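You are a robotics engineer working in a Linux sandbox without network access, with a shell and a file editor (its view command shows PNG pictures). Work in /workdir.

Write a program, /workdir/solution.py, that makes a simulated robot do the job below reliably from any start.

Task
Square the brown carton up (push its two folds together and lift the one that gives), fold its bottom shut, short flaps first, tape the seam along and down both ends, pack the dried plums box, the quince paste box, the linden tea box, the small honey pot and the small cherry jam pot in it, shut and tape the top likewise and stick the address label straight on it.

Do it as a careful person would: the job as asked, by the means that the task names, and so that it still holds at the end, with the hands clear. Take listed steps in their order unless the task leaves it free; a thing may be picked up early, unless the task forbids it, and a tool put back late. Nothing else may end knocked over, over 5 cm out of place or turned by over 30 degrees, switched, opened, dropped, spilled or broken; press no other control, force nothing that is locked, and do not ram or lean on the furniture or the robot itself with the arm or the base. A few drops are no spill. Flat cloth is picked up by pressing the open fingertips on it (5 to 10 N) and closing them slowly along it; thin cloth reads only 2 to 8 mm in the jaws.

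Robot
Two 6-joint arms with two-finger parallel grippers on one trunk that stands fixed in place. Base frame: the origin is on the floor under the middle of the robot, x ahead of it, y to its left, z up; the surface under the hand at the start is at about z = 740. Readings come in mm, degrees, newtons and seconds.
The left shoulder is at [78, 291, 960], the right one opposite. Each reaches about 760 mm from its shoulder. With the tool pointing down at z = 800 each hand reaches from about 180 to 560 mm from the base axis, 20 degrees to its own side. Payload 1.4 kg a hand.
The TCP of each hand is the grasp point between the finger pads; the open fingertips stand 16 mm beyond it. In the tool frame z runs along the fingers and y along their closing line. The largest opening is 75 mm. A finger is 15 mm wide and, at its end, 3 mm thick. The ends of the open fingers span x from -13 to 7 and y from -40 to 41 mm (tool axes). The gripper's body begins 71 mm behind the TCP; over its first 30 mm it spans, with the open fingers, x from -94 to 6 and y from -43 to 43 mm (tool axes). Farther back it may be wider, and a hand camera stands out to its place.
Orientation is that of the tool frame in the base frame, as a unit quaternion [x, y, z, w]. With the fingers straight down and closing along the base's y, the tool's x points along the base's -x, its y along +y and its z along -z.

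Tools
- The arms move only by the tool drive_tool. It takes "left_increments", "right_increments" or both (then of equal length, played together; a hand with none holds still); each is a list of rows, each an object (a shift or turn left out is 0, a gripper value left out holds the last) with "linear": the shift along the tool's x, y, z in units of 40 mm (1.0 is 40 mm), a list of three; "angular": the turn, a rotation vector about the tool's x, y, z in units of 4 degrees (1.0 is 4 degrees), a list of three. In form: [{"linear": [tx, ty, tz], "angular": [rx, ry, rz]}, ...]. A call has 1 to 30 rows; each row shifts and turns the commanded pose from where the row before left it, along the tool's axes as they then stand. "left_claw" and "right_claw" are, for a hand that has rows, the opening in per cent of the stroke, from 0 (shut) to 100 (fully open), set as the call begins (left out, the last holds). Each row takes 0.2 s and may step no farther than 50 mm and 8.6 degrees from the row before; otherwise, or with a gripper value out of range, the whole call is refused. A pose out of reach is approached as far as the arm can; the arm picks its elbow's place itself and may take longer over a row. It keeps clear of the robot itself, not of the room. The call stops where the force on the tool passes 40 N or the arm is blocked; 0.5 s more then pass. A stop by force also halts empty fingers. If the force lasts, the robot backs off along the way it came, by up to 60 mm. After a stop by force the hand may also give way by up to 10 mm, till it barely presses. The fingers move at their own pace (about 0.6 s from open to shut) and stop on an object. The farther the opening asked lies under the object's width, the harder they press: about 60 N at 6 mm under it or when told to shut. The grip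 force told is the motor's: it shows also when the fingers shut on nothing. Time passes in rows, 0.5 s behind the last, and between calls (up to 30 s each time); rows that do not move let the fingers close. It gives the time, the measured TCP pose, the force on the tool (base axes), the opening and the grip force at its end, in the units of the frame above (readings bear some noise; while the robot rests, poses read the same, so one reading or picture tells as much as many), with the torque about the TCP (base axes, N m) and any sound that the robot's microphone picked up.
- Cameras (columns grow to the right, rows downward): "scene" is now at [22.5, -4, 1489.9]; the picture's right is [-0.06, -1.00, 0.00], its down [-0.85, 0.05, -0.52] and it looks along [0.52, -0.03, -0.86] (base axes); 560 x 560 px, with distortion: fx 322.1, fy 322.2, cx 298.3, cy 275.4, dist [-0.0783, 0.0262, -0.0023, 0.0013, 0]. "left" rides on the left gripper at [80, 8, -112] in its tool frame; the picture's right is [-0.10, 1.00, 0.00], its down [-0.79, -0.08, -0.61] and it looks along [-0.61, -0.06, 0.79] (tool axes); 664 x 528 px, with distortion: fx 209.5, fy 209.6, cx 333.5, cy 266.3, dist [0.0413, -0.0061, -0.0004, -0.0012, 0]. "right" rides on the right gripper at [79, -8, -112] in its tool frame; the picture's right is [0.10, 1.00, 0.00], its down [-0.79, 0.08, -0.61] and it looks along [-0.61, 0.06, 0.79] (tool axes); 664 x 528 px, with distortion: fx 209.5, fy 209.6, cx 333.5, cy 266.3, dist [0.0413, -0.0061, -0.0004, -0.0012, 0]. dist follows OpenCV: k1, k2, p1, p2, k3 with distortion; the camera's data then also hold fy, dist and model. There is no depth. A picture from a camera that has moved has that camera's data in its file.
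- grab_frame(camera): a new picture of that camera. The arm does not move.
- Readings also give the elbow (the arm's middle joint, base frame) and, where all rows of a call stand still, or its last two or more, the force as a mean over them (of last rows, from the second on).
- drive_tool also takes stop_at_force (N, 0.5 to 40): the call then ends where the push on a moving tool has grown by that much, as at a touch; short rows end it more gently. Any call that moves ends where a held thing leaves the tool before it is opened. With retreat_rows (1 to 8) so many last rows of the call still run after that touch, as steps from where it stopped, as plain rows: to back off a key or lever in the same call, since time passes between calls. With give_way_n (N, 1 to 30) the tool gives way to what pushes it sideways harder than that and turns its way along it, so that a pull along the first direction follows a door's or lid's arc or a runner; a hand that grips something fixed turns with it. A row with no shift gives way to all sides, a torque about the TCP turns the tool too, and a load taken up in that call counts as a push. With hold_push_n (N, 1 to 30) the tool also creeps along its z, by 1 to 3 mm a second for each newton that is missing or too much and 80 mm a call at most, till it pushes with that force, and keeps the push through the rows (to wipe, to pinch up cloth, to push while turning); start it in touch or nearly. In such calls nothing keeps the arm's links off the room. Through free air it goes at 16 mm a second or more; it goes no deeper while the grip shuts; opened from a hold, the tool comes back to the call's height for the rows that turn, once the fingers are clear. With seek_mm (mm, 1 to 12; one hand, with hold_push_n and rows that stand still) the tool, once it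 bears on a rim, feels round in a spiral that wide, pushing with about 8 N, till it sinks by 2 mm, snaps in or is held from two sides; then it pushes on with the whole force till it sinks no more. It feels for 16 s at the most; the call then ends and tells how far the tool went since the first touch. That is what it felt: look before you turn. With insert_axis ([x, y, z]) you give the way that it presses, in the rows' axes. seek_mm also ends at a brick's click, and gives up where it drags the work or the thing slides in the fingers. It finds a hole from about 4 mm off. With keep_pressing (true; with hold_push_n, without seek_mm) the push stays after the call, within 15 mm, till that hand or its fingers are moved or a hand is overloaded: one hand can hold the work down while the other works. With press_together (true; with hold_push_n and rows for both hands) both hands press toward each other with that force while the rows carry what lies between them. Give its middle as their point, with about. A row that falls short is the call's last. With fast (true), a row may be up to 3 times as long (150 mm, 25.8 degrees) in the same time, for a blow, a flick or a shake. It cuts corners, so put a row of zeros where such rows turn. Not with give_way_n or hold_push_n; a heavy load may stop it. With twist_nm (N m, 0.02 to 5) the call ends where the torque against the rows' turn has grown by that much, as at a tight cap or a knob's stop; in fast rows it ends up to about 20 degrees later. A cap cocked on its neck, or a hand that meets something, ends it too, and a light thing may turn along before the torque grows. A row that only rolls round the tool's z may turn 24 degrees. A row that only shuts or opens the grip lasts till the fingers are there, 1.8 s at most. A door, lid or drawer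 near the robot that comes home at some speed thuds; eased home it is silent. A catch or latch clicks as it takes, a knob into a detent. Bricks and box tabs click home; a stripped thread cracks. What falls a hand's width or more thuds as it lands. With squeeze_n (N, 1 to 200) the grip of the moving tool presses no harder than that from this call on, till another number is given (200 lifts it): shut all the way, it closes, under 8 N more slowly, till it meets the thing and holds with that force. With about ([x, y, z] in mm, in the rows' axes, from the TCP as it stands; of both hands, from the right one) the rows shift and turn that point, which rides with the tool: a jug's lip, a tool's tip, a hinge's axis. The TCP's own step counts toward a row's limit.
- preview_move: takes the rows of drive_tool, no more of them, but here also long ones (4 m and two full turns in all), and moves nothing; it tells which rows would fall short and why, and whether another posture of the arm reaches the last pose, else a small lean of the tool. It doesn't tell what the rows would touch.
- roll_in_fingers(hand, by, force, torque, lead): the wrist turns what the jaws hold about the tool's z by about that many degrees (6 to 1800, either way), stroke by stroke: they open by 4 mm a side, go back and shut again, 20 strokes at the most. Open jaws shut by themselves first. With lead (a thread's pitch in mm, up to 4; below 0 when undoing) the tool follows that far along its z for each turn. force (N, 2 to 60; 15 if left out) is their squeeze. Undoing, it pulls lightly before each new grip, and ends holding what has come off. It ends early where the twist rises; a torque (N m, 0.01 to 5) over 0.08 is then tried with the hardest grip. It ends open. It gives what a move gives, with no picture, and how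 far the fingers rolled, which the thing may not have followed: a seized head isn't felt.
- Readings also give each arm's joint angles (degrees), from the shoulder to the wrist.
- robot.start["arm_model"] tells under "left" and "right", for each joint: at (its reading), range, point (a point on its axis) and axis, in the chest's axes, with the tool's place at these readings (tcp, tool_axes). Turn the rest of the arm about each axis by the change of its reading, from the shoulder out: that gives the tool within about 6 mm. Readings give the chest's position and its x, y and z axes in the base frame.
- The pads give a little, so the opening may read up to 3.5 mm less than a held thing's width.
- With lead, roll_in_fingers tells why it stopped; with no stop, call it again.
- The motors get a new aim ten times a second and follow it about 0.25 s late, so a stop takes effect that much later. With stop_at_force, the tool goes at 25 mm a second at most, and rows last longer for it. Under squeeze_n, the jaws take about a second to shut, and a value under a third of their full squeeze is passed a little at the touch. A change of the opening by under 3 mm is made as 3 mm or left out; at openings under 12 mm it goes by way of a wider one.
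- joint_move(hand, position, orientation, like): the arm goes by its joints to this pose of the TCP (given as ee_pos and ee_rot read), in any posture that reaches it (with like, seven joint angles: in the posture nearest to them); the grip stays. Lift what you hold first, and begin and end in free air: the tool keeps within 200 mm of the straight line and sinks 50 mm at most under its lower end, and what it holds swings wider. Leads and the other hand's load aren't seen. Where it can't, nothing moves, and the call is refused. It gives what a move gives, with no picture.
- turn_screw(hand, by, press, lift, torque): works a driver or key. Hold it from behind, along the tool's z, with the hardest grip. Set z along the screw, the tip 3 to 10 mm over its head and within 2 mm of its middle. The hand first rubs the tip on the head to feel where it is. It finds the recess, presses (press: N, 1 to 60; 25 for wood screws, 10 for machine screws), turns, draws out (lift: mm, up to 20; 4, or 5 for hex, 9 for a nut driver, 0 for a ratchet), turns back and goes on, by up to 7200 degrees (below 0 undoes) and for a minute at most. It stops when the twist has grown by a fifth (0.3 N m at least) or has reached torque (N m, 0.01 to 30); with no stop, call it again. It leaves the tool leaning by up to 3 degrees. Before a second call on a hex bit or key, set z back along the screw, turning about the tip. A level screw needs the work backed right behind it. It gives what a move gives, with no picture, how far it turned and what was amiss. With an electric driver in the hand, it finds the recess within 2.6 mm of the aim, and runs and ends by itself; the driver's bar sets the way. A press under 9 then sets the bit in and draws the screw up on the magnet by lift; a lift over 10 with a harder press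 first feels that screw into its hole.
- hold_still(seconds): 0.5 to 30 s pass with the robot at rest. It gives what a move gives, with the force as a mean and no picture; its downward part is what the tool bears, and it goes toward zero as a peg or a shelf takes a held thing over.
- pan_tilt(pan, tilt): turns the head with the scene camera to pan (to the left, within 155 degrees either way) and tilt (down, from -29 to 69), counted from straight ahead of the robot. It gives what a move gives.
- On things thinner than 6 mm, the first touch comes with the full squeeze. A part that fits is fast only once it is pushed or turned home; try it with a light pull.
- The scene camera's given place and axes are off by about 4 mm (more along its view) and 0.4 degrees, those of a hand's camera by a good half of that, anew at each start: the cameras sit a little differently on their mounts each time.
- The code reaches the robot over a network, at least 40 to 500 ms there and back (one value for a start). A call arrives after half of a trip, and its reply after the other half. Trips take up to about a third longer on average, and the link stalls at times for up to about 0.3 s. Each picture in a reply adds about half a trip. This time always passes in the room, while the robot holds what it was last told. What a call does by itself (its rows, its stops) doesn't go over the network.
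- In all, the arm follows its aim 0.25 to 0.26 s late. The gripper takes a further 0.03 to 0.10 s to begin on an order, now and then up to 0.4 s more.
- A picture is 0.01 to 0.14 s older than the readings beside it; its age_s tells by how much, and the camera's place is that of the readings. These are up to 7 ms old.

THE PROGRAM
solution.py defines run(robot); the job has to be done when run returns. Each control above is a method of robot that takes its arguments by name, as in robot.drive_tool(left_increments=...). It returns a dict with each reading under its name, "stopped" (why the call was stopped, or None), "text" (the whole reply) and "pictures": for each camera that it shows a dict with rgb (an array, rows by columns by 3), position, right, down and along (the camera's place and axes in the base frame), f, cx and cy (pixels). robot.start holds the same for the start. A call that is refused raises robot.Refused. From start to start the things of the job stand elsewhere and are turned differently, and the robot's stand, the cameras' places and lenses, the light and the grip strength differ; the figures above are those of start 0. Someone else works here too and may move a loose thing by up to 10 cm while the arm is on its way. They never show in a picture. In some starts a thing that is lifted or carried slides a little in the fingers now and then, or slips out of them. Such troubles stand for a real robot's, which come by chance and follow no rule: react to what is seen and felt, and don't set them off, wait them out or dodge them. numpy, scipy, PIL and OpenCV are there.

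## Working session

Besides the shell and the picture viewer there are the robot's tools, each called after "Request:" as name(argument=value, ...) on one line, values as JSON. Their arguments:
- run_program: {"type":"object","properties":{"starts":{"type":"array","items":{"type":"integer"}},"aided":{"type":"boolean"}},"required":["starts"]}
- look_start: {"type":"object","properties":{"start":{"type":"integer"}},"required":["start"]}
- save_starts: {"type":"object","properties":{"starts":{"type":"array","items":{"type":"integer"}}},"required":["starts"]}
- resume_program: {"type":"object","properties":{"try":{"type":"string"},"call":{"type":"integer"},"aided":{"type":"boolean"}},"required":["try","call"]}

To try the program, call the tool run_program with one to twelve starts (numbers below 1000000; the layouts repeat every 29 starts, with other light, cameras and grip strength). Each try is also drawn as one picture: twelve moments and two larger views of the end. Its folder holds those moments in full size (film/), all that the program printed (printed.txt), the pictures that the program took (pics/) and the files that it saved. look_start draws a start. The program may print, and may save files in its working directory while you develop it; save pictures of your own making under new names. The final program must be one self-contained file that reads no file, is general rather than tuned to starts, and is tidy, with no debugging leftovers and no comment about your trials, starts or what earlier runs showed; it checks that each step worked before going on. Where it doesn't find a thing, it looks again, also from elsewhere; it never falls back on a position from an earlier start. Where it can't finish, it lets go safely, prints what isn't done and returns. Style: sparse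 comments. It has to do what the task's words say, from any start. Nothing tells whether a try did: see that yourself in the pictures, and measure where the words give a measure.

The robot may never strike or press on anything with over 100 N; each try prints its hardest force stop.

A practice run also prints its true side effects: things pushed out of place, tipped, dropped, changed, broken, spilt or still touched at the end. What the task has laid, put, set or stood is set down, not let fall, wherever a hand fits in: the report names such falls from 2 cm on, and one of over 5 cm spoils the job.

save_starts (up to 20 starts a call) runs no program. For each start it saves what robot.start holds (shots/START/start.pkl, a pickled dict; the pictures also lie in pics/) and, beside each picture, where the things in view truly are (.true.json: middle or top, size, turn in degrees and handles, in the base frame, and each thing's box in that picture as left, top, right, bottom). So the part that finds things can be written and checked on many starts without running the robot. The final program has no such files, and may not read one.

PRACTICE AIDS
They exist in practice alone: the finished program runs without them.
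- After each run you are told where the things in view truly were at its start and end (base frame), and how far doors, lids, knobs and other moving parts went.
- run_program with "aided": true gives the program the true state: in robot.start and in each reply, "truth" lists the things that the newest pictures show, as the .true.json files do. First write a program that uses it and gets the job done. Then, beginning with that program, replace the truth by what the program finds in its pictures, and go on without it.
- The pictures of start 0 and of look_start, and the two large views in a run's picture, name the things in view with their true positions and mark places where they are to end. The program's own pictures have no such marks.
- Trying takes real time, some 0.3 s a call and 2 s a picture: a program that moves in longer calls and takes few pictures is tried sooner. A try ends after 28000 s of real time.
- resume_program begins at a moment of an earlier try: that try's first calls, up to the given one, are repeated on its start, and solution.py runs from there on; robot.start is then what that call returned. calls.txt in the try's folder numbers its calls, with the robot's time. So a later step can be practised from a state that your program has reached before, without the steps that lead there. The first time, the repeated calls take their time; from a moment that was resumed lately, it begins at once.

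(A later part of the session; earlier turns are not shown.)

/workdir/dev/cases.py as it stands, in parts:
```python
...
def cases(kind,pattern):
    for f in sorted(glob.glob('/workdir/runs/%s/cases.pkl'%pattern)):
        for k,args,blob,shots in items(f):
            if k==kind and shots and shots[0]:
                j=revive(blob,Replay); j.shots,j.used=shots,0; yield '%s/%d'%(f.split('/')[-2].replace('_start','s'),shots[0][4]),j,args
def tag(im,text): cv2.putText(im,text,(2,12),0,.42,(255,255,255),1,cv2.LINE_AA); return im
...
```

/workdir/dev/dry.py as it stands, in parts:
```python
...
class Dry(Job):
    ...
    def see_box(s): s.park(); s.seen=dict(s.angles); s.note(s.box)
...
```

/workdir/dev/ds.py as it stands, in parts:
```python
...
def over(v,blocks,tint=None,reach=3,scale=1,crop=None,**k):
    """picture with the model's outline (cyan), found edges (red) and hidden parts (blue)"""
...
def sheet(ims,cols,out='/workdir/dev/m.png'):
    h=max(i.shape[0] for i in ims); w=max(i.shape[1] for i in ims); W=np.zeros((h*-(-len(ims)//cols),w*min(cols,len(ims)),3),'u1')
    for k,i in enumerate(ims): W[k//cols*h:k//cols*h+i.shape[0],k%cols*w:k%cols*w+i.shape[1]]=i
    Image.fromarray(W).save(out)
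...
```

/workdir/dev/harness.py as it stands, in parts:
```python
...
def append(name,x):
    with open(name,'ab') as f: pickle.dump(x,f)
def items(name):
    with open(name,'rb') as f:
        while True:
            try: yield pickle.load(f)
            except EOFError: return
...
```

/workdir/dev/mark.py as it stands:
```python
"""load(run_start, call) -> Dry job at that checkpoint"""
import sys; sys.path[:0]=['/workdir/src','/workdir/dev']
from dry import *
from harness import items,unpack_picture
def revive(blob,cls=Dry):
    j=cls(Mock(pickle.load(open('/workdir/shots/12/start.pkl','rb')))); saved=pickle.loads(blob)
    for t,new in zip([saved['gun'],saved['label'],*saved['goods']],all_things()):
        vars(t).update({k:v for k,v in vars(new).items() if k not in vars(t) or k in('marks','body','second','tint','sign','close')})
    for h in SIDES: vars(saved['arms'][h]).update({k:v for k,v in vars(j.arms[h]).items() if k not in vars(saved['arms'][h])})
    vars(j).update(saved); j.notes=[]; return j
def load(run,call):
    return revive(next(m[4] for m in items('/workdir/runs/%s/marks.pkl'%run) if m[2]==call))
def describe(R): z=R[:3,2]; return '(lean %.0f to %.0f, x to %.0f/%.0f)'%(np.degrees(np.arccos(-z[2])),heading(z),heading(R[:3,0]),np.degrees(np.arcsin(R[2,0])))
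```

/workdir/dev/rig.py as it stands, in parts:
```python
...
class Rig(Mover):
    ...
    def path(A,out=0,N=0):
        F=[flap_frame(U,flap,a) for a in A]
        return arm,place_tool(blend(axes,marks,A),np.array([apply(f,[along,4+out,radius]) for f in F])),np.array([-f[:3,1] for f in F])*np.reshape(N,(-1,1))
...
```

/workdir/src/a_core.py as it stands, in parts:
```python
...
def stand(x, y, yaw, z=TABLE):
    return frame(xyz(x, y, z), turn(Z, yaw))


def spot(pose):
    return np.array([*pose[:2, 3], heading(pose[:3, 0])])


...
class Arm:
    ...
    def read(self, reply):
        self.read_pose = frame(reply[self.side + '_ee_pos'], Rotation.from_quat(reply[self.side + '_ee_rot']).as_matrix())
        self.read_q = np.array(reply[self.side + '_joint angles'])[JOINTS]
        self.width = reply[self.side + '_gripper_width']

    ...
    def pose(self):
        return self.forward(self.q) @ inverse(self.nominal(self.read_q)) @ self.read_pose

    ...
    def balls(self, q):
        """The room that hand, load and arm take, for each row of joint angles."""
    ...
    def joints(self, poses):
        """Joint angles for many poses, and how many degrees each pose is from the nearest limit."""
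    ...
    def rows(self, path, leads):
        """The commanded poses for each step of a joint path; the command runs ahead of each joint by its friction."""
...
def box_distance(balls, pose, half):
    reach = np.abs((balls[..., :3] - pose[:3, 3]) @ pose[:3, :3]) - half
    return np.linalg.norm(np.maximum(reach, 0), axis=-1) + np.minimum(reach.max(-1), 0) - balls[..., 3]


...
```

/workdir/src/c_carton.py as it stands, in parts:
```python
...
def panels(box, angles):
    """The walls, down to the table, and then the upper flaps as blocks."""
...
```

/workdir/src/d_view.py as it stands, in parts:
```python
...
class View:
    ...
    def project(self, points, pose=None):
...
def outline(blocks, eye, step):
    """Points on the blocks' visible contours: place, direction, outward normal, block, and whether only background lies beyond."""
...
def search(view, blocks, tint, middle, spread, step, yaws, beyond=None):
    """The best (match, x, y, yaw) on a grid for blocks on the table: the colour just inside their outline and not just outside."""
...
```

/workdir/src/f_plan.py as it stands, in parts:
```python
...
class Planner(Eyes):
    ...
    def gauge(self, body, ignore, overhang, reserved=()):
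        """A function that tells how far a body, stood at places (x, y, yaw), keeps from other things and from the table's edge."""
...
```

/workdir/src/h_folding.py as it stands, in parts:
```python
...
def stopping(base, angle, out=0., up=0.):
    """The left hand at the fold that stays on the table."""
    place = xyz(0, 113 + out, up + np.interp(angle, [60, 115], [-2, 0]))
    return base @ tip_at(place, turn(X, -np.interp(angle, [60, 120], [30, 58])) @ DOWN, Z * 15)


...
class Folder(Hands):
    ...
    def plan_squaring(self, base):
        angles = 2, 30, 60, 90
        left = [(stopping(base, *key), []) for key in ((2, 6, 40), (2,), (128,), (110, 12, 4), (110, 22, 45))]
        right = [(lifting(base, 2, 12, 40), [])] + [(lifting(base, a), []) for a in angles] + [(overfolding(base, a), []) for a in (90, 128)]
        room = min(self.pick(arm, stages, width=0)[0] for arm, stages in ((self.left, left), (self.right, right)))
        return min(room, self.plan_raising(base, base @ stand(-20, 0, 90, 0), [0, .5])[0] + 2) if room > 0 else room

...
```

```bash
cd /workdir; cat dev/cases.py dev/ds.py | cut -c1-260
```

```text
"""replay perception cases: python3 dev/cases.py KIND RUNGLOB [-o] ; overlays -> dev/m.png"""
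import sys; sys.path[:0]=['/workdir/src','/workdir/dev']
from mark import *
from ds import over,sheet
class Out(Exception): pass
class Replay(Job):
    def park(s,*a): pass
    def wait(s,t): pass
    def travel(s,*a,**k): pass
    def take(s,r): return r
    def look(s,c='scene'):
        own=[x for x in s.shots if x[0]==c]
        if s.used>=len(own): raise Out
        c,p,R,s.now,n=own[s.used]; s.used+=1
        for h,a in s.arms.items(): a.read_q,a.read_pose,a.width=R[h]
        s.robot.grab_frame=lambda camera:{'pictures':{camera:unpack_picture(p)}}; s.scene=(None,None)
        s.view=super().look(c); return s.view
def cases(kind,pattern):
    for f in sorted(glob.glob('/workdir/runs/%s/cases.pkl'%pattern)):
        for k,args,blob,shots in items(f):
            if k==kind and shots and shots[0]:
                j=revive(blob,Replay); j.shots,j.used=shots,0; yield '%s/%d'%(f.split('/')[-2].replace('_start','s'),shots[0][4]),j,args
def tag(im,text): cv2.putText(im,text,(2,12),0,.42,(255,255,255),1,cv2.LINE_AA); return im
if __name__=='__main__':
    ims=[]
    for name,j,args in cases('box',sys.argv[1]):
        want=[round(j.angles[f]) for f in FLAPS]; t=time.time()
        try: j.see_box()
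        except (Out,Trouble): print(name,'NOT FOUND'); continue
        got=[round(j.angles[f]) for f in FLAPS]; w=j.now.get('brown carton'); e=''
        if w: p=apply(inverse(j.box),w['centre']); e=np.array([p[0],abs(p[1])-HALF[1],wrap(w['yaw']-spot(j.box)[2],180)]).round(1)
        print(name,spot(j.box),want,'->',got,'err',e,'%.1fs'%(time.time()-t))
        ims.append(tag(over(j.view,panels(j.box,j.angles),crop=240),name))
    sheet(ims[-24:],6)
"""survey dataset helpers"""
import sys,pickle,glob; sys.path[:0]=['/workdir/src','/workdir/dev']
import numpy as np
from lay import layout
from d_view import *
np.set_printoptions(precision=2,suppress=True,linewidth=200)
def load(n):
    st,sh=pickle.load(open(glob.glob('/workdir/runs/*_start%d/survey.pkl'%n)[0],'rb')); T=layout(n%29)
    for s in sh: T.update({t['name']:t for t in s[3] or []})
    return st,sh,T
def flat_truth(T):
    t=T['brown carton inside']; w=T.get('brown carton'); 
    if w: return frame([*w['centre'][:2],740],turn(Z,w['yaw']+90))@frame([0,-75,0])
    return frame([*t['top'][:2],740],turn(Z,t['yaw']+90))@frame([45,-75,0])
def pose(t): return frame(t['centre'],turn(Z,t['yaw']))
SETS=sorted({int(f.split('start')[1].split('/')[0]) for f in glob.glob('/workdir/runs/*/survey.pkl')})
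from e_eyes import *
import time
def replay(n,cls=None):
    st,sh,T=load(n)
    class M:
        start=st
        def grab_frame(s,camera): return {'pictures':{camera:s.pic}}
    m=M(); b=(cls or Eyes)(m); shots=[]; b.wait=lambda t:None
    for c,p,R,_ in sh:
        for h,a in b.arms.items(): a.read_q,a.read_pose,a.width=R[h]
        m.pic=p; v=b.look(c); a=b.arms.get(c); shots.append((a,a.read_q if a else None,v))
    return b,shots,T
from PIL import Image
def over(v,blocks,tint=None,reach=3,scale=1,crop=None,**k):
    """picture with the model's outline (cyan), found edges (red) and hidden parts (blue)"""
    im=np.clip(v.rgb-6,0,255).astype('u1'); im[v.clear<.5]=im[v.clear<.5]//2+np.array([0,0,70],'u1')
    P=v.project(outline(blocks,v.pose[:3,3],3)[0]) if blocks else np.zeros((0,2)); o=np.zeros(2)
    if crop:
        C=np.clip(P,0,660); m=(C.min(0)+C.max(0))/2; r=max(np.ptp(C,axis=0).max()*.6,15); o=np.round(m-r); n=int(2*r); scale=crop/n
        im=np.array(Image.fromarray(im).crop([*o.astype(int),*(o+n).astype(int)]))
    im=cv2.resize(im,(crop,crop),interpolation=cv2.INTER_CUBIC) if crop else cv2.resize(im,None,fx=scale,fy=scale,interpolation=cv2.INTER_AREA if scale<1 else cv2.INTER_CUBIC)
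    def dots(P,c,r):
        for p in ((P-o+.5)*scale-.5).round().astype(int): cv2.circle(im,tuple(int(x) for x in np.clip(p,-9,9999)),r,c,-1)
    dots(P,(0,255,255),0)
    if tint: dots(find_edges(v,blocks,tint,reach,**k)[2],(255,0,0),1)
    return im
def sheet(ims,cols,out='/workdir/dev/m.png'):
    h=max(i.shape[0] for i in ims); w=max(i.shape[1] for i in ims); W=np.zeros((h*-(-len(ims)//cols),w*min(cols,len(ims)),3),'u1')
    for k,i in enumerate(ims): W[k//cols*h:k//cols*h+i.shape[0],k%cols*w:k%cols*w+i.shape[1]]=i
    Image.fromarray(W).save(out)
def cal(b,shots,K): return b.calibrate([s[2] for s in shots],{a:np.array([q for x,q,_ in shots if x is a]) for a in b.arms.values()},K)
def calibrated(n,cls=None):
    b,shots,T=replay(n,cls); b.find_table(shots[0][2]); arms,b.head_error,K,poses=pickle.load(open('/tmp/cal%d.pkl'%n,'rb'))
    for h,a in b.arms.items(): vars(a).update(vars(arms[h]))
    for s,p in zip(shots,poses): s[2].pose=p
    return b,[s[2] for s in shots],T,K
def thing_truth(T,name):
    t=next((t for n,t in T.items() if n.endswith(name)),None)
    if t is None: return None
    p=stand(*t['centre'][:2],t['yaw'])
    return p@frame([-65.3,-16,0]) if 'gun' in name else p@frame(axes=turn(Z,90)) if 'label' in name else p
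def thing_err(T,t):
    p=thing_truth(T,t.name)
    if p is None or t.pose is None: return None
    e=spot(t.pose)-spot(p); e[2]=0 if 'pot' in t.name else wrap(e[2],180 if 'box' in t.name else 360); return e
```

```bash
cd /workdir; export OMP_NUM_THREADS=1 OPENBLAS_NUM_THREADS=1; cat > /tmp/a.py <<'E'
import sys; sys.path[:0]=['/workdir/src','/workdir/dev']
from cases import *
ims=[]
for name,j,args in cases('box','097_start9'):
    n=int(name.split('/')[1])
    if n not in (413,439,535): continue
    j.see_box(); print(name,j.seen)
    ims.append(tag(over(j.view,[],scale=1)[0:1,0:1].repeat(1,0) if 0 else over(j.view,panels(j.box,j.angles),crop=420),name))
    P=j.view.project(outline(panels(j.box,j.angles),j.view.pose[:3,3],3)[0]); m=(P.min(0)+P.max(0))/2; r=np.ptp(P,axis=0).max()*.6
    o=np.round(m-r).astype(int); k=int(2*r)
    ims.append(cv2.resize(np.clip(j.view.rgb-6,0,255).astype('u1')[o[1]:o[1]+k,o[0]:o[0]+k],(420,420),interpolation=cv2.INTER_CUBIC))
sheet(ims[::2]+ims[1::2],3)
E
python3 /tmp/a.py
```

```text
097s9/413 {(1, 0): np.float64(85.56664047648806), (-1, 0): np.float64(81.69824613257025), (0, 1): np.float64(31.968469770303106), (0, -1): np.float64(2.497545131648531)}
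097s9/439 {(1, 0): np.float64(86.17874300544189), (-1, 0): np.float64(87.55172554943252), (0, 1): np.float64(25.807049665333196), (0, -1): np.float64(16.30590729966598)}
097s9/535 {(1, 0): np.float64(86.01089028989742), (-1, 0): np.float64(86.84606000147598), (0, 1): np.float64(25.15697634901107), (0, -1): np.float64(25.17170374966659)}
```

View /workdir/dev/m.png

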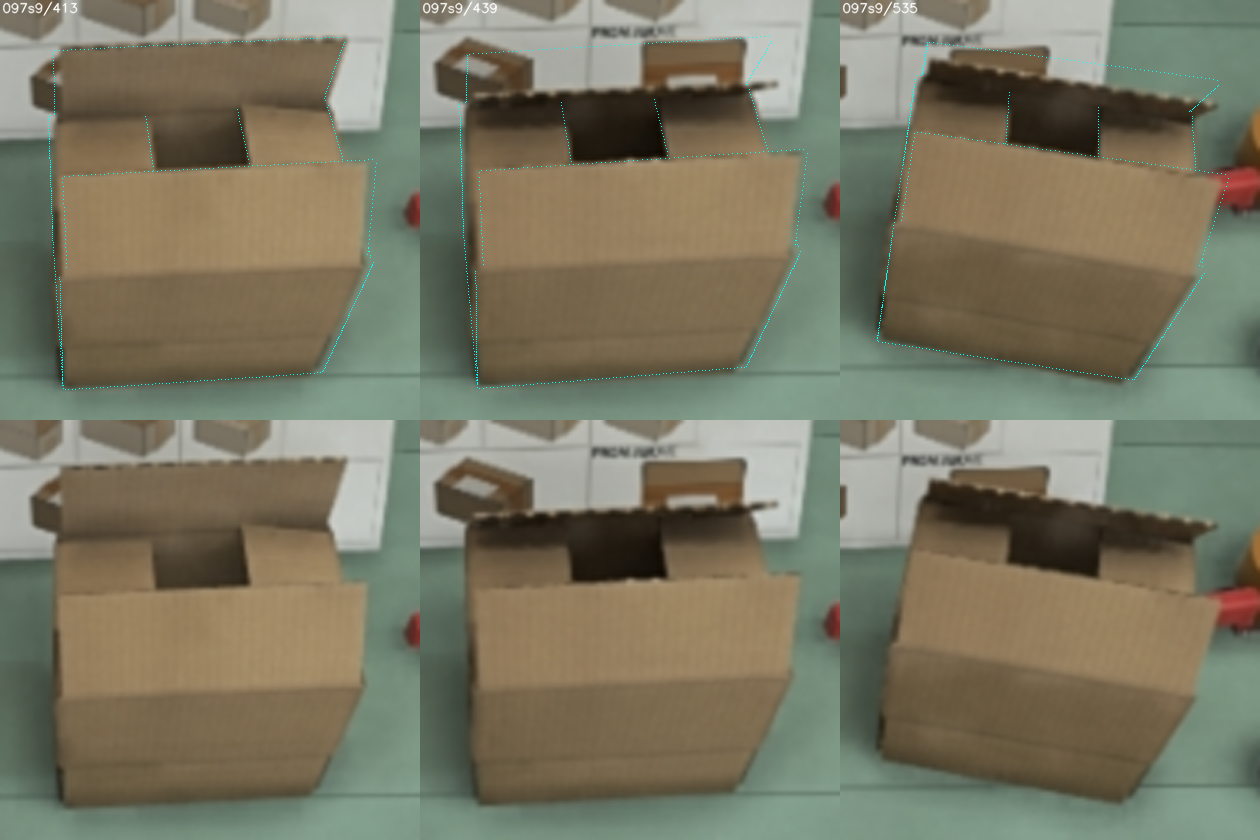

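```bash
cd /workdir; grep -h -A8 "stand the carton up" runs/093_start28/log.txt | cut -c1-170 | tail -32; grep -h "bend out" runs/09[3-6]*/log.txt
```

```text
  246   387 MARK 9 stand the carton up
  247   387   tube [417.9 -44.3  10. ] 96 expected [417.7 -43.4  10. ]
  247   387    truth base [416.0, -34.0, 742.0] 10.0 []
  260   412   grip left 2.7
  265   424 MARK 9 stand the carton up
  270   434   box [395.1 -68.7  97.8] [5, 0, 0, 0] expected [400. -70.  98.] [0, 0, 0, 0]
  270   434    truth  [393.0, -65.0] 97 rb=-0
  271   436 MARK 10 fold the short flaps of the bottom
  272   436   box [395.1 -68.8  97.9] [5, 0, 0, 0] expected [395.1 -68.7  97.8] [5, 0, 0, 0]
  272   436    truth  [393.0, -65.0] 97 rb=-0
  272   436   ready room 14
  287   474 MARK 10 fold the short flaps of the bottom
  294   487   box [397.6 -70.9  97.4] [78, 78, -4, 0] expected [395.1 -68.8  97.9] [78, 78, 0, 0]
  718  1192   bend out (0, 1) 2.6
```

```bash
cd /workdir; grep -l -E "short flaps" runs/093*/log.txt | while read f; do n=$(grep -c "MARK.*short flaps of the bottom" $f); echo $f $n; done; grep -B14 -A4 "bend out" runs/09[3-6]*/log.txt | cut -c1-190
```

```text
runs/093_start0/log.txt 2
runs/093_start1/log.txt 2
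runs/093_start23/log.txt 2
runs/093_start24/log.txt 2
runs/093_start25/log.txt 2
runs/093_start27/log.txt 2
runs/093_start28/log.txt 2
runs/093_start5/log.txt 2
runs/096_start28/log.txt-resumed /workdir/runs/093_start28/marks.pkl 716 0.0 [-0.7 -0.7 -0.4 -0.2 -0.1 -0.2]
runs/096_start28/log.txt-  717  1192 MARK 25 fold the short flaps of the top
runs/096_start28/log.txt-  718  1192   box [407.1  12.4  67.1] [0, 0, 5, 0] expected [406.8  12.2  67.3] [0, 0, 5, 0]
runs/096_start28/log.txt-  718  1192    truth  
runs/096_start28/log.txt:  718  1192   bend out (0, 1) 2.6
runs/096_start28/log.txt-  718  1192   ready room 11
runs/096_start28/log.txt-  731  1214   grip left 2.5
runs/096_start28/log.txt-  734  1217    truth snap [406.0, 14.0] 67 bb=90 bt=-23 bw=90 ft=-1 lt=1 lw=90 rt=-0 rw=90
runs/096_start28/log.txt-  739  1223    truth snap [406.0, 14.0] 67 bb=90 bt=-7 bw=90 ft=-1 lb=90 lt=1 rt=-0 rw=90
```

```bash
cd /workdir; export OMP_NUM_THREADS=1 OPENBLAS_NUM_THREADS=1; cat > /tmp/b.py <<'E'
import re,glob,numpy as np
np.set_printoptions(precision=1,suppress=True,linewidth=200)
for f in sorted(glob.glob('/workdir/runs/097*/log.txt')):
    L=open(f).read().split('\n'); rows={}; step=''
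    for a,b in zip(L,L[1:]):
        m=re.search(r'MARK \d+ (.*)',a)
        if m: step=m.group(1)
        m=re.search(r'  box \[(.*?)\] \[(.*?)\]',a); t=re.search(r'truth  \[([-\d.]+), ([-\d.]+)\] (\d+)',b)
        if m and t:
            e=np.array(m.group(1).split(),float)-np.array(t.groups(),float); e[2]=(e[2]+90)%180-90
            k='A' if 'bottom' in step or 'stand' in step else 'B'
            rows.setdefault(k,[]).append(e)
    print(f.split('/')[-2],*[(k,len(v),np.mean(v,0),np.std(v,0)) for k,v in rows.items()])
E
python3 /tmp/b.py | sed 's/array//g'; grep -h "  tube" -A1 runs/097*/log.txt | grep -B1 "truth base" | grep -v '^--' | paste - - | cut -c14-170 | awk 'NR%3==1'
```

```text
097_start10 ('A', 13, ([ 0.8, -1.9,  0.8]), ([0.6, 1.7, 0.5])) ('B', 3, ([-0.3, -2. ,  0.5]), ([1.9, 1. , 0.4]))
097_start11
097_start14 ('A', 10, ([ 1.7, -8.4,  0.1]), ([1.5, 2.6, 0.4]))
097_start15 ('A', 18, ([ 0.4, -1.3,  0.5]), ([1. , 1.4, 0.6])) ('B', 8, ([-1. , -0.8, -0.2]), ([1. , 0.4, 0.5]))
097_start16 ('A', 6, ([ 3.5, -4.1,  0.1]), ([2. , 1.1, 0.4]))
097_start17 ('A', 9, ([ 1.4, -5.9,  0.6]), ([1.5, 5. , 0.5]))
097_start18 ('A', 9, ([ 1.2,  1.4, -0.7]), ([0.9, 2.1, 0.6]))
097_start4
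097_start6 ('A', 6, ([ 2.6,  0.9, -0.3]), ([0.4, 1.1, 0.2]))
097_start7 ('A', 14, ([-0.6, -2.8,  0.4]), ([1. , 0.7, 0.4])) ('B', 16, ([-2.1, -0.9, -0.3]), ([0.6, 0.6, 0.4]))
097_start8 ('A', 10, ([ 5.1, -4.4, -0.1]), ([0.9, 1.8, 0.3]))
097_start9 ('A', 11, ([ 1.8, -2.2,  0.7]), ([1.4, 1.6, 0.5])) ('B', 9, ([-0.3, -1.3,  0.1]), ([0.8, 0.8, 0.3]))
 tube [433.5 -42.3  18.5] 2 expected [433.4 -42.3  18.5]	  230   404    truth base [435.0, -42.0, 742.0] 18.0 []
 tube [ 426.9 -111.4  -18.1] 93 expected [ 427.2 -110.5  -18.1]	  286   546    truth base [428.0, -108.0, 742.0] -18.0 []
 tube [414.1   8.7  12.4] 92 expected [411.1   3.2  13. ]	  252   416    truth base [415.0, 7.0, 742.0] 12.0 []
 tube [441.8 -20.  -16. ] 2 expected [435.6 -26.6 -12. ]	  283   508    truth base [443.0, -20.0, 742.0] -16.0 []
 tube [432.4 -24.4 -10.2] 2 expected [435.6 -26.6 -12. ]	  343   654    truth base [433.0, -24.0, 742.0] -10.0 []
 tube [455.1  95.4 -19.6] 44 expected [451.8  -8.7 -18.5]	  437   859    truth base [456.0, 96.0, 742.0] -19.0 []
 tube [349.3  69.1  -6.8] 2 expected [349.2  69.1  -6.7]	  251   406    truth base [351.0, 68.0, 742.0] -7.0 []
 tube [412.3 -70.3   9.3] 96 expected [410.8 -63.2   9.5]	  321   580    truth base [414.0, -61.0, 742.0] 10.0 []
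 tube [493.1 -16.6   4.7] 90 expected [493.1 -16.7   4.7]	  280   563    truth base [491.0, -20.0, 742.0] 5.0 []
```

```bash
cd /workdir; awk '/move the tape gun out/{p=1} p' runs/097_start4/log.txt | cut -c1-250 | head -64
```

```text
  231   406 MARK 12 move the tape gun out of the way
  232   406   see tape gun [ 362.6 -283.   -14. ] err None
  239   416   confirm tape gun moved [-1.3 -1.9 -0.2] err [-1.5 -3.2 -0.1]
  245   426   grip right 22.0
  246   428       r take_up:93<carry_gun:69<move_gun:73<attempt:247 [ 392. -292.  798.] err [19. -4. 12. -1. -4. -1.] lag 21
  247   430   put tape gun [ 260. -460.   30.]
  251   438       r put_down:109<carry_gun:70<move_gun:73<attempt:24 [ 294. -456.  794.] err [24. -2. 30.  3. -8.  1.] lag 36
  252   440       r put_down:111<carry_gun:70<move_gun:73<attempt:24 [ 294. -455.  794.] err [23. -1. 28.  2. -8.  0.] lag 38
  255   445 MARK 12 move the tape gun out of the way
  259   451   see tape gun [ 270.9 -464.1   30.1] err [0.4 0.4 0.1]
  260   453 MARK 13 square the carton up
  261   453   tube [357.4  86.   29.8] 2 expected [357.3  86.   29.8]
  261   453    truth base [359.0, 86.0, 742.0] 30.0 []
  276   494       l drag:156<lay_out:86<square_up:94<attempt:247 [471.  45. 771.] err [20. -1.  7. -1. -4.  1.] lag 27
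  276   494       r drag:156<lay_out:86<square_up:94<attempt:247 [ 372. -246.  765.] err [-16.   1.   1.  -0.   3.   1.] lag 29
  278   498   drag [394.6  20.9  29.8] [ 420. -100.  -12.]
  283   508   tube [441.8 -20.  -16. ] 2 expected [435.6 -26.6 -12. ]
  283   508    truth base [443.0, -20.0, 742.0] -16.0 []
  298   547   drag [421.1 -92.1 -16. ] [ 420. -100.  -12.]
  303   557   tube [430.1 -22.9  -9.8] 2 expected [435.6 -26.6 -12. ]
  303   557    truth base [431.0, -23.0, 742.0] -10.0 []
  317   593   drag [417.4 -96.8  -9.8] [ 420. -100.  -12.]
  323   606   tube [439.3 -29.  -14.9] 2 expected [435.6 -26.6 -12. ]
  323   606    truth base [440.0, -29.0, 742.0] -15.0 []
  338   644   drag [ 419.9 -101.5  -14.9] [ 420. -100.  -12.]
  343   654   tube [432.4 -24.4 -10.2] 2 expected [435.6 -26.6 -12. ]
  343   654    truth base [433.0, -24.0, 742.0] -10.0 []
  356   686       l drag:156<lay_out:86<square_up:94<attempt:247 [465.  39. 768.] err [14. -8.  4. -2. -3. -0.] lag 22
  358   690   drag [419.1 -98.2 -10.2] [ 420. -100.  -12.]
  364   703   tube [439.  -29.5 -14.3] 2 expected [435.6 -26.6 -12. ]
  364   703    truth base [440.0, -29.0, 742.0] -14.0 []
   TEXT 390 the left forearm leant on something, up to 16 N
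  392   776       l square_up:120<attempt:247 [485. 120. 754.] err [12. 17.  1.  4. -2.  1.] lag 20
  393   778       l square_up:122<attempt:247 [471. 122. 773.] err [ -4.   9. -20.   3.   1.  -1.] lag 29
  394   780 MARK 13 square the carton up
  397   785       l park:115<locate:238<see_tube:244<square_up:91<at [471. 120. 791.] err [ -4.   7. -14.   2.   1.  -0.] lag 22
  400   791   tube [451.8  -8.7 -18.5] 22 expected [439.  -29.5 -14.3]
  400   791    truth base [452.0, -11.0, 742.0] -17.0 []
   TEXT 421 the left forearm leant on something, up to 5 N
  421   836 TROUBLE Trouble('the left hand cannot reach along its path') push:88<both:98<square_up:117<attempt:247
  424   836    truth snap tube 95 [456.1  -3.2 821.8] x [-30.3 -95.3   0.3] z [ 95.3 -30.3  -0.4]
  436   859 MARK 13 square the carton up
  437   859   tube [455.1  95.4 -19.6] 44 expected [451.8  -8.7 -18.5]
  437   859    truth base [456.0, 96.0, 742.0] -19.0 []
  444   874       l square_up:103<attempt:247 [499. 211. 785.] err [ 1. -3. 32. -2. -0.  1.] lag 42
  445   876       l square_up:104<attempt:247 [500. 211. 784.] err [ 2. -4. 31. -1. -0.  1.] lag 60
  446   877       l square_up:104<attempt:247 [500. 210. 783.] err [ 2. -4. 30. -1. -0.  1.] lag 62
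  451   887       l square_up:105<attempt:247 [500. 211. 782.] err [ 2. -4. 31. -1. -0.  1.] lag 80
  452   889       l square_up:107<attempt:247 [501. 209. 782.] err [ 5.  0. 31. -0. -1.  2.] lag 62
   TEXT 453 stopped in row 5 (left hand): the force on the tool passed its limit at 40 N (the readings are from after the stop); the commanded pose is now the mea
  453   891 TROUBLE Trouble('stopped in row 5 (left hand): the force on the tool passed its limit at 40 N (the readings are from after the stop); the commanded pose is now the measured one') resume:71<drive:63<push:91<both:98<square_up:109<attempt:24
  456   891    truth snap tube 42 [457.   98.4 819.6] x [-32.9 -94.4  -0.5] z [ 94.4 -32.9   0.9]
  465   907 MARK 13 square the carton up
  465   907 TROUBLE Trouble('the left hand cannot reach along its path') push:88<slide:94<travel:108<park:115<locate:238<see_tube:244<square_up:91<attempt:247
  468   907    truth snap tube 42 [456.9  98.1 819.4] x [-33.  -94.4   0.4] z [ 94.4 -33.    0.4]
  473   914 MARK 13 square the carton up
  473   914 TROUBLE Trouble('the left hand cannot reach along its path') push:88<slide:94<travel:108<park:115<locate:238<see_tube:244<square_up:91<attempt:247
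  476   914    truth snap tube 42 [456.9  98.1 819.4] x [-33.  -94.4   0.4] z [ 94.4 -33.    0.4]
  481   922 MARK 13 square the carton up
  481   922 TROUBLE Trouble('the left hand cannot reach along its path') push:88<slide:94<travel:108<park:115<locate:238<see_tube:244<square_up:91<attempt:247
  484   922    truth snap tube 42 [457.   98.4 819.6] x [-32.8 -94.5   0.3] z [ 94.5 -32.8   0.8]
  489   929 MARK 13 square the carton up
  489   929 TROUBLE Trouble('the left hand cannot reach along its path') push:88<slide:94<travel:108<park:115<locate:238<see_tube:244<square_up:91<attempt:247
  492   929    truth snap tube 42 [457.   98.4 819.6] x [-32.8 -94.5   0.3] z [ 94.5 -32.8   0.8]
```

View /workdir/runs/097_start4/film.png

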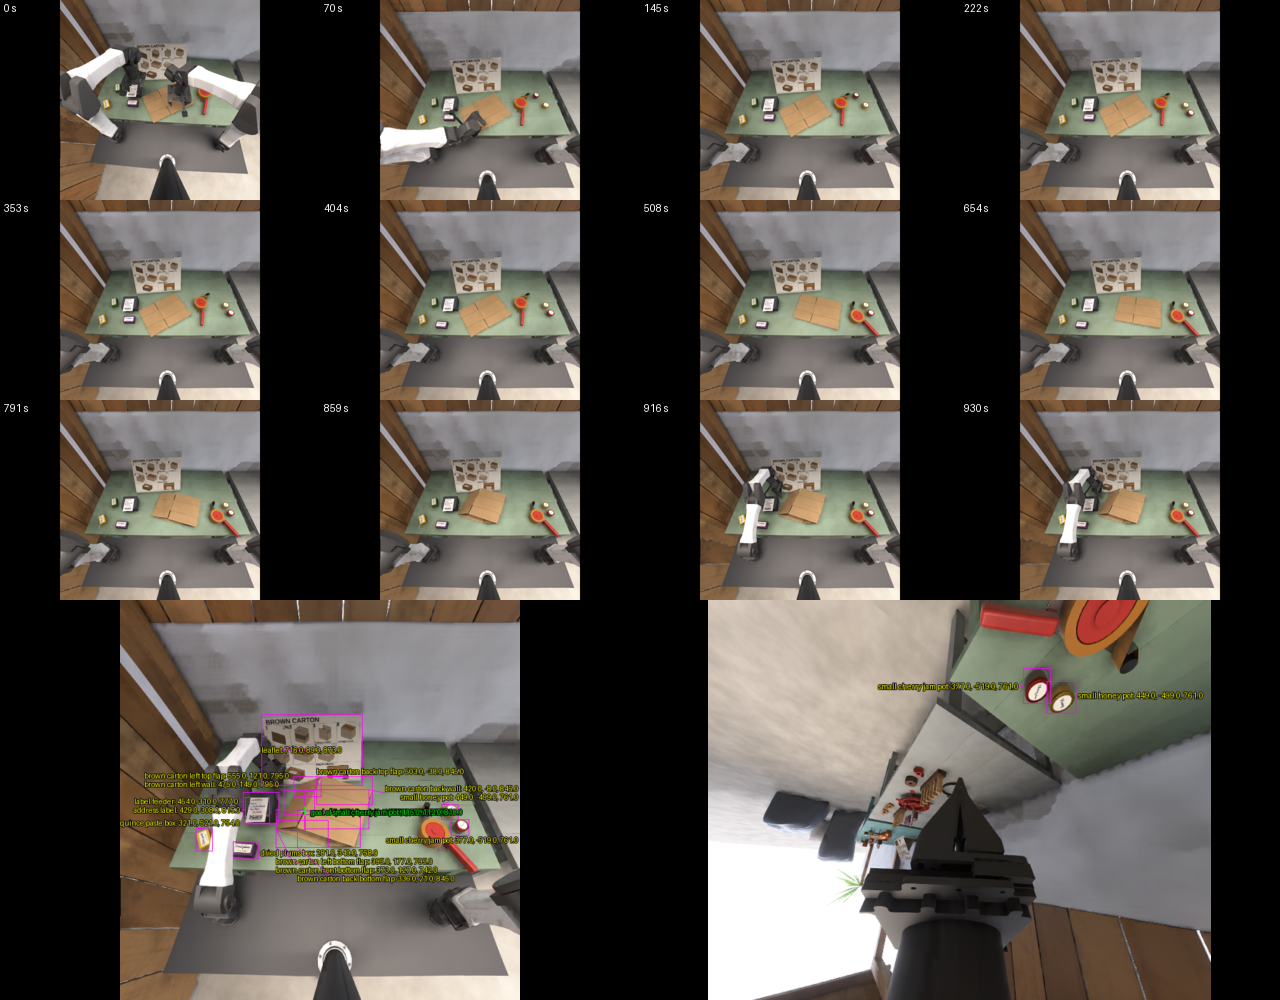

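```bash
cd /workdir; export OMP_NUM_THREADS=1 OPENBLAS_NUM_THREADS=1; sed -n '381,396p;412,423p' runs/097_start4/calls.txt | cut -c1-260; ls runs/097_start4; cat dev/spy.py | cut -c1-240
```

```text
381 731.6 s drive_tool
382 732.9 s drive_tool
383 734.1 s drive_tool
384 736.0 s drive_tool
385 738.2 s drive_tool
386 741.0 s drive_tool
387 747.1 s drive_tool
388 753.2 s drive_tool
389 756.1 s drive_tool
390 760.8 s drive_tool
391 771.6 s hold_still
392 776.0 s drive_tool
393 778.2 s drive_tool
394 779.6 s hold_still
395 779.9 s preview_move
396 783.5 s drive_tool
412 812.3 s drive_tool
413 813.5 s drive_tool
414 815.7 s drive_tool
415 817.0 s drive_tool
416 818.8 s drive_tool
417 821.0 s drive_tool
418 823.9 s drive_tool
419 828.5 s drive_tool
420 832.9 s drive_tool
421 835.9 s drive_tool
422 836.2 s grab_frame
423 836.6 s grab_frame
calls.txt
cases.pkl
film
film.png
log.txt
marks.pkl
pics
printed.txt
solution.py
world.pkl
"""dev harness: logging, truth, shots, checkpoints and resume"""
import sys,pickle,glob,traceback,time,os; sys.path[:0]=['/workdir/src','/workdir/dev']
import numpy as np,cv2
np.set_printoptions(precision=1,suppress=True,linewidth=190)
LOG=None
def log(*a):
    global LOG
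    LOG=LOG or open('log.txt','w'); print(*a,file=LOG,flush=True)
class Spy:
    def __init__(s,robot): s.real=robot; s.start=robot.start; s.Refused=robot.Refused; s.n=0; s.truth={}; s.last=robot.start; s.time=robot.start['time']; s.see(robot.start)
    def see(s,r): s.truth.update({t['name']:t for t in r.get('truth') or []})
    def __getattr__(s,name):
        def call(**k):
            r=getattr(s.real,name)(**k); s.n+=1; s.last=r; s.time=r.get('time',s.time)
            if name not in('preview_move','grab_frame'):
                extra=[l for l in r['text'].split('\n') if l and not l.startswith(('left_','right_','time','chest','head','left joints','right joints','stops so far'))]
                extra=[l for l in extra if 'rip' not in l or 'snap' in l]
                if extra: log('   TEXT',s.n,*[e[:150] for e in extra])
            return r
        return call
def pack_picture(p): return dict(p,rgb=cv2.imencode('.png',np.asarray(p['rgb']))[1])
def unpack_picture(p): return dict(p,rgb=cv2.imdecode(p['rgb'],1))
```

```bash
cd /workdir; export OMP_NUM_THREADS=1 OPENBLAS_NUM_THREADS=1; cat > /tmp/a.py <<'E'
import sys; sys.path[:0]=['/workdir/src','/workdir/dev']
from mark import *
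j=load('097_start4',260); base=stand(439,-29.5,-14.3)
print(j.table[0][:2,3],j.table[1],spot(j.leaflet),spot(j.label.pose),j.plan_squaring(base))
L=j.left; L.width=0
for a in (2,60,90,110,128):
    q,r=L.joints(stopping(base,a)); b=L.balls(q)[0]
    print(a,q,r.round(),{n:(round(d.min()),d.argmin()) for n,bl in j.blocks.items() if bl and n!='carton' for d in [np.min([box_distance(b,*x) for x in bl],0)] if d.min()<60})
print(b[:17].round())
for yaw in (-24,-12,0,12,24):
  for x in (390,420,450):
    print(yaw,x,[(round(j.plan_squaring(stand(x,y,yaw)@LOWER_WALL)),round(j.gauge(FLAT_FOOT,['carton'],70)([x,y,yaw])[0])) for y in (-160,-130,-100,-70,-40)])
E
python3 /tmp/a.py; ls runs/097_start4/film runs/097_start4/pics | tail -22 | tr '\n' ' '
```

```text
[550.   -7.5] [360.  632.5   0.5] [608.4  74.8   6. ] [426.9 307.4   3.1] -4.274782032819914
2 [16.3 67.4 60.2 52.2 59.7  2.5] 15.0 {'table': (-3, np.int64(60)), 'leaflet': (46, np.int64(56))}
60 [16.3 67.4 60.2 52.2 59.7  2.5] 15.0 {'table': (-3, np.int64(60)), 'leaflet': (46, np.int64(56))}
90 [12.3 71.7 57.7 53.5 45.8 -2.7] 14.0 {'table': (-2, np.int64(60)), 'leaflet': (23, np.int64(16)), 'address label': (36, np.int64(26))}
110 [10.  76.4 53.3 57.  36.7 -7. ] 12.0 {'table': (-2, np.int64(60)), 'leaflet': (5, np.int64(16)), 'address label': (19, np.int64(26))}
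128 [ 9.1 79.5 49.8 60.  32.2 -9.7] 11.0 {'table': (-2, np.int64(60)), 'leaflet': (-4, np.int64(16)), 'address label': (13, np.int64(26))}
[[  76.  294.  921.   42.]
 [ 118.  287.  936.   42.]
 [ 161.  280.  952.   42.]
 [ 203.  273.  967.   42.]
 [ 246.  266.  983.   42.]
 [ 289.  259.  998.   42.]
 [ 331.  252. 1014.   42.]
 [ 368.  246. 1061.   38.]
 [ 399.  241. 1036.   38.]
 [ 431.  236. 1010.   38.]
 [ 463.  231.  985.   38.]
 [ 494.  226.  960.   38.]
 [ 526.  221.  935.   38.]
 [ 558.  216.  909.   38.]
 [ 578.  213.  906.   35.]
 [ 592.  211.  867.   35.]
 [ 606.  209.  827.   35.]]
-24 390 [(-19, 0), (-14, 4), (-15, 32), (-20, 31), (-25, 28)]
-24 420 [(-22, 0), (-11, 1), (-16, 3), (-21, 0), (-25, -2)]
-24 450 [(-14, -9), (-12, -10), (-17, -12), (-21, -13), (-26, -15)]
-12 390 [(-27, 0), (-11, 15), (1, 38), (-15, 55), (-29, 52)]
-12 420 [(-11, 0), (-3, 20), (6, 30), (-19, 27), (-29, 24)]
-12 450 [(-18, 0), (-13, 2), (-19, -1), (-24, -2), (-29, -4)]
0 390 [(-11, 0), (3, 7), (-11, 39), (-26, 67), (-34, 85)]
0 420 [(-18, 0), (4, 9), (-10, 40), (-25, 60), (-32, 57)]
0 450 [(-18, 0), (3, 13), (-9, 31), (-23, 28), (-32, 25)]
12 390 [(-9, 0), (-4, 0), (-3, 28), (-13, 56), (-32, 82)]
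12 420 [(-7, 0), (3, 0), (-13, 23), (-29, 51), (-38, 59)]
12 450 [(13, 0), (4, 0), (-12, 15), (-28, 37), (-37, 32)]
24 390 [(-29, 0), (-26, 0), (-23, 8), (-19, 33), (-14, 55)]
24 420 [(4, 0), (5, 1), (7, 17), (5, 36), (-13, 29)]
24 450 [(-7, 0), (-7, 21), (-6, 24), (-8, 12), (-29, 2)]
513_right.json 513_right.png 514_scene.json 514_scene.png 520_left.json 520_left.png 521_right.json 521_right.png 522_scene.json 522_scene.png 528_left.json 528_left.png 529_right.json 529_right.png 530_scene.json 530_scene.png 536_left.json 536_left.png 537_right.json 537_right.png 538_scene.json 538_scene.png 
```

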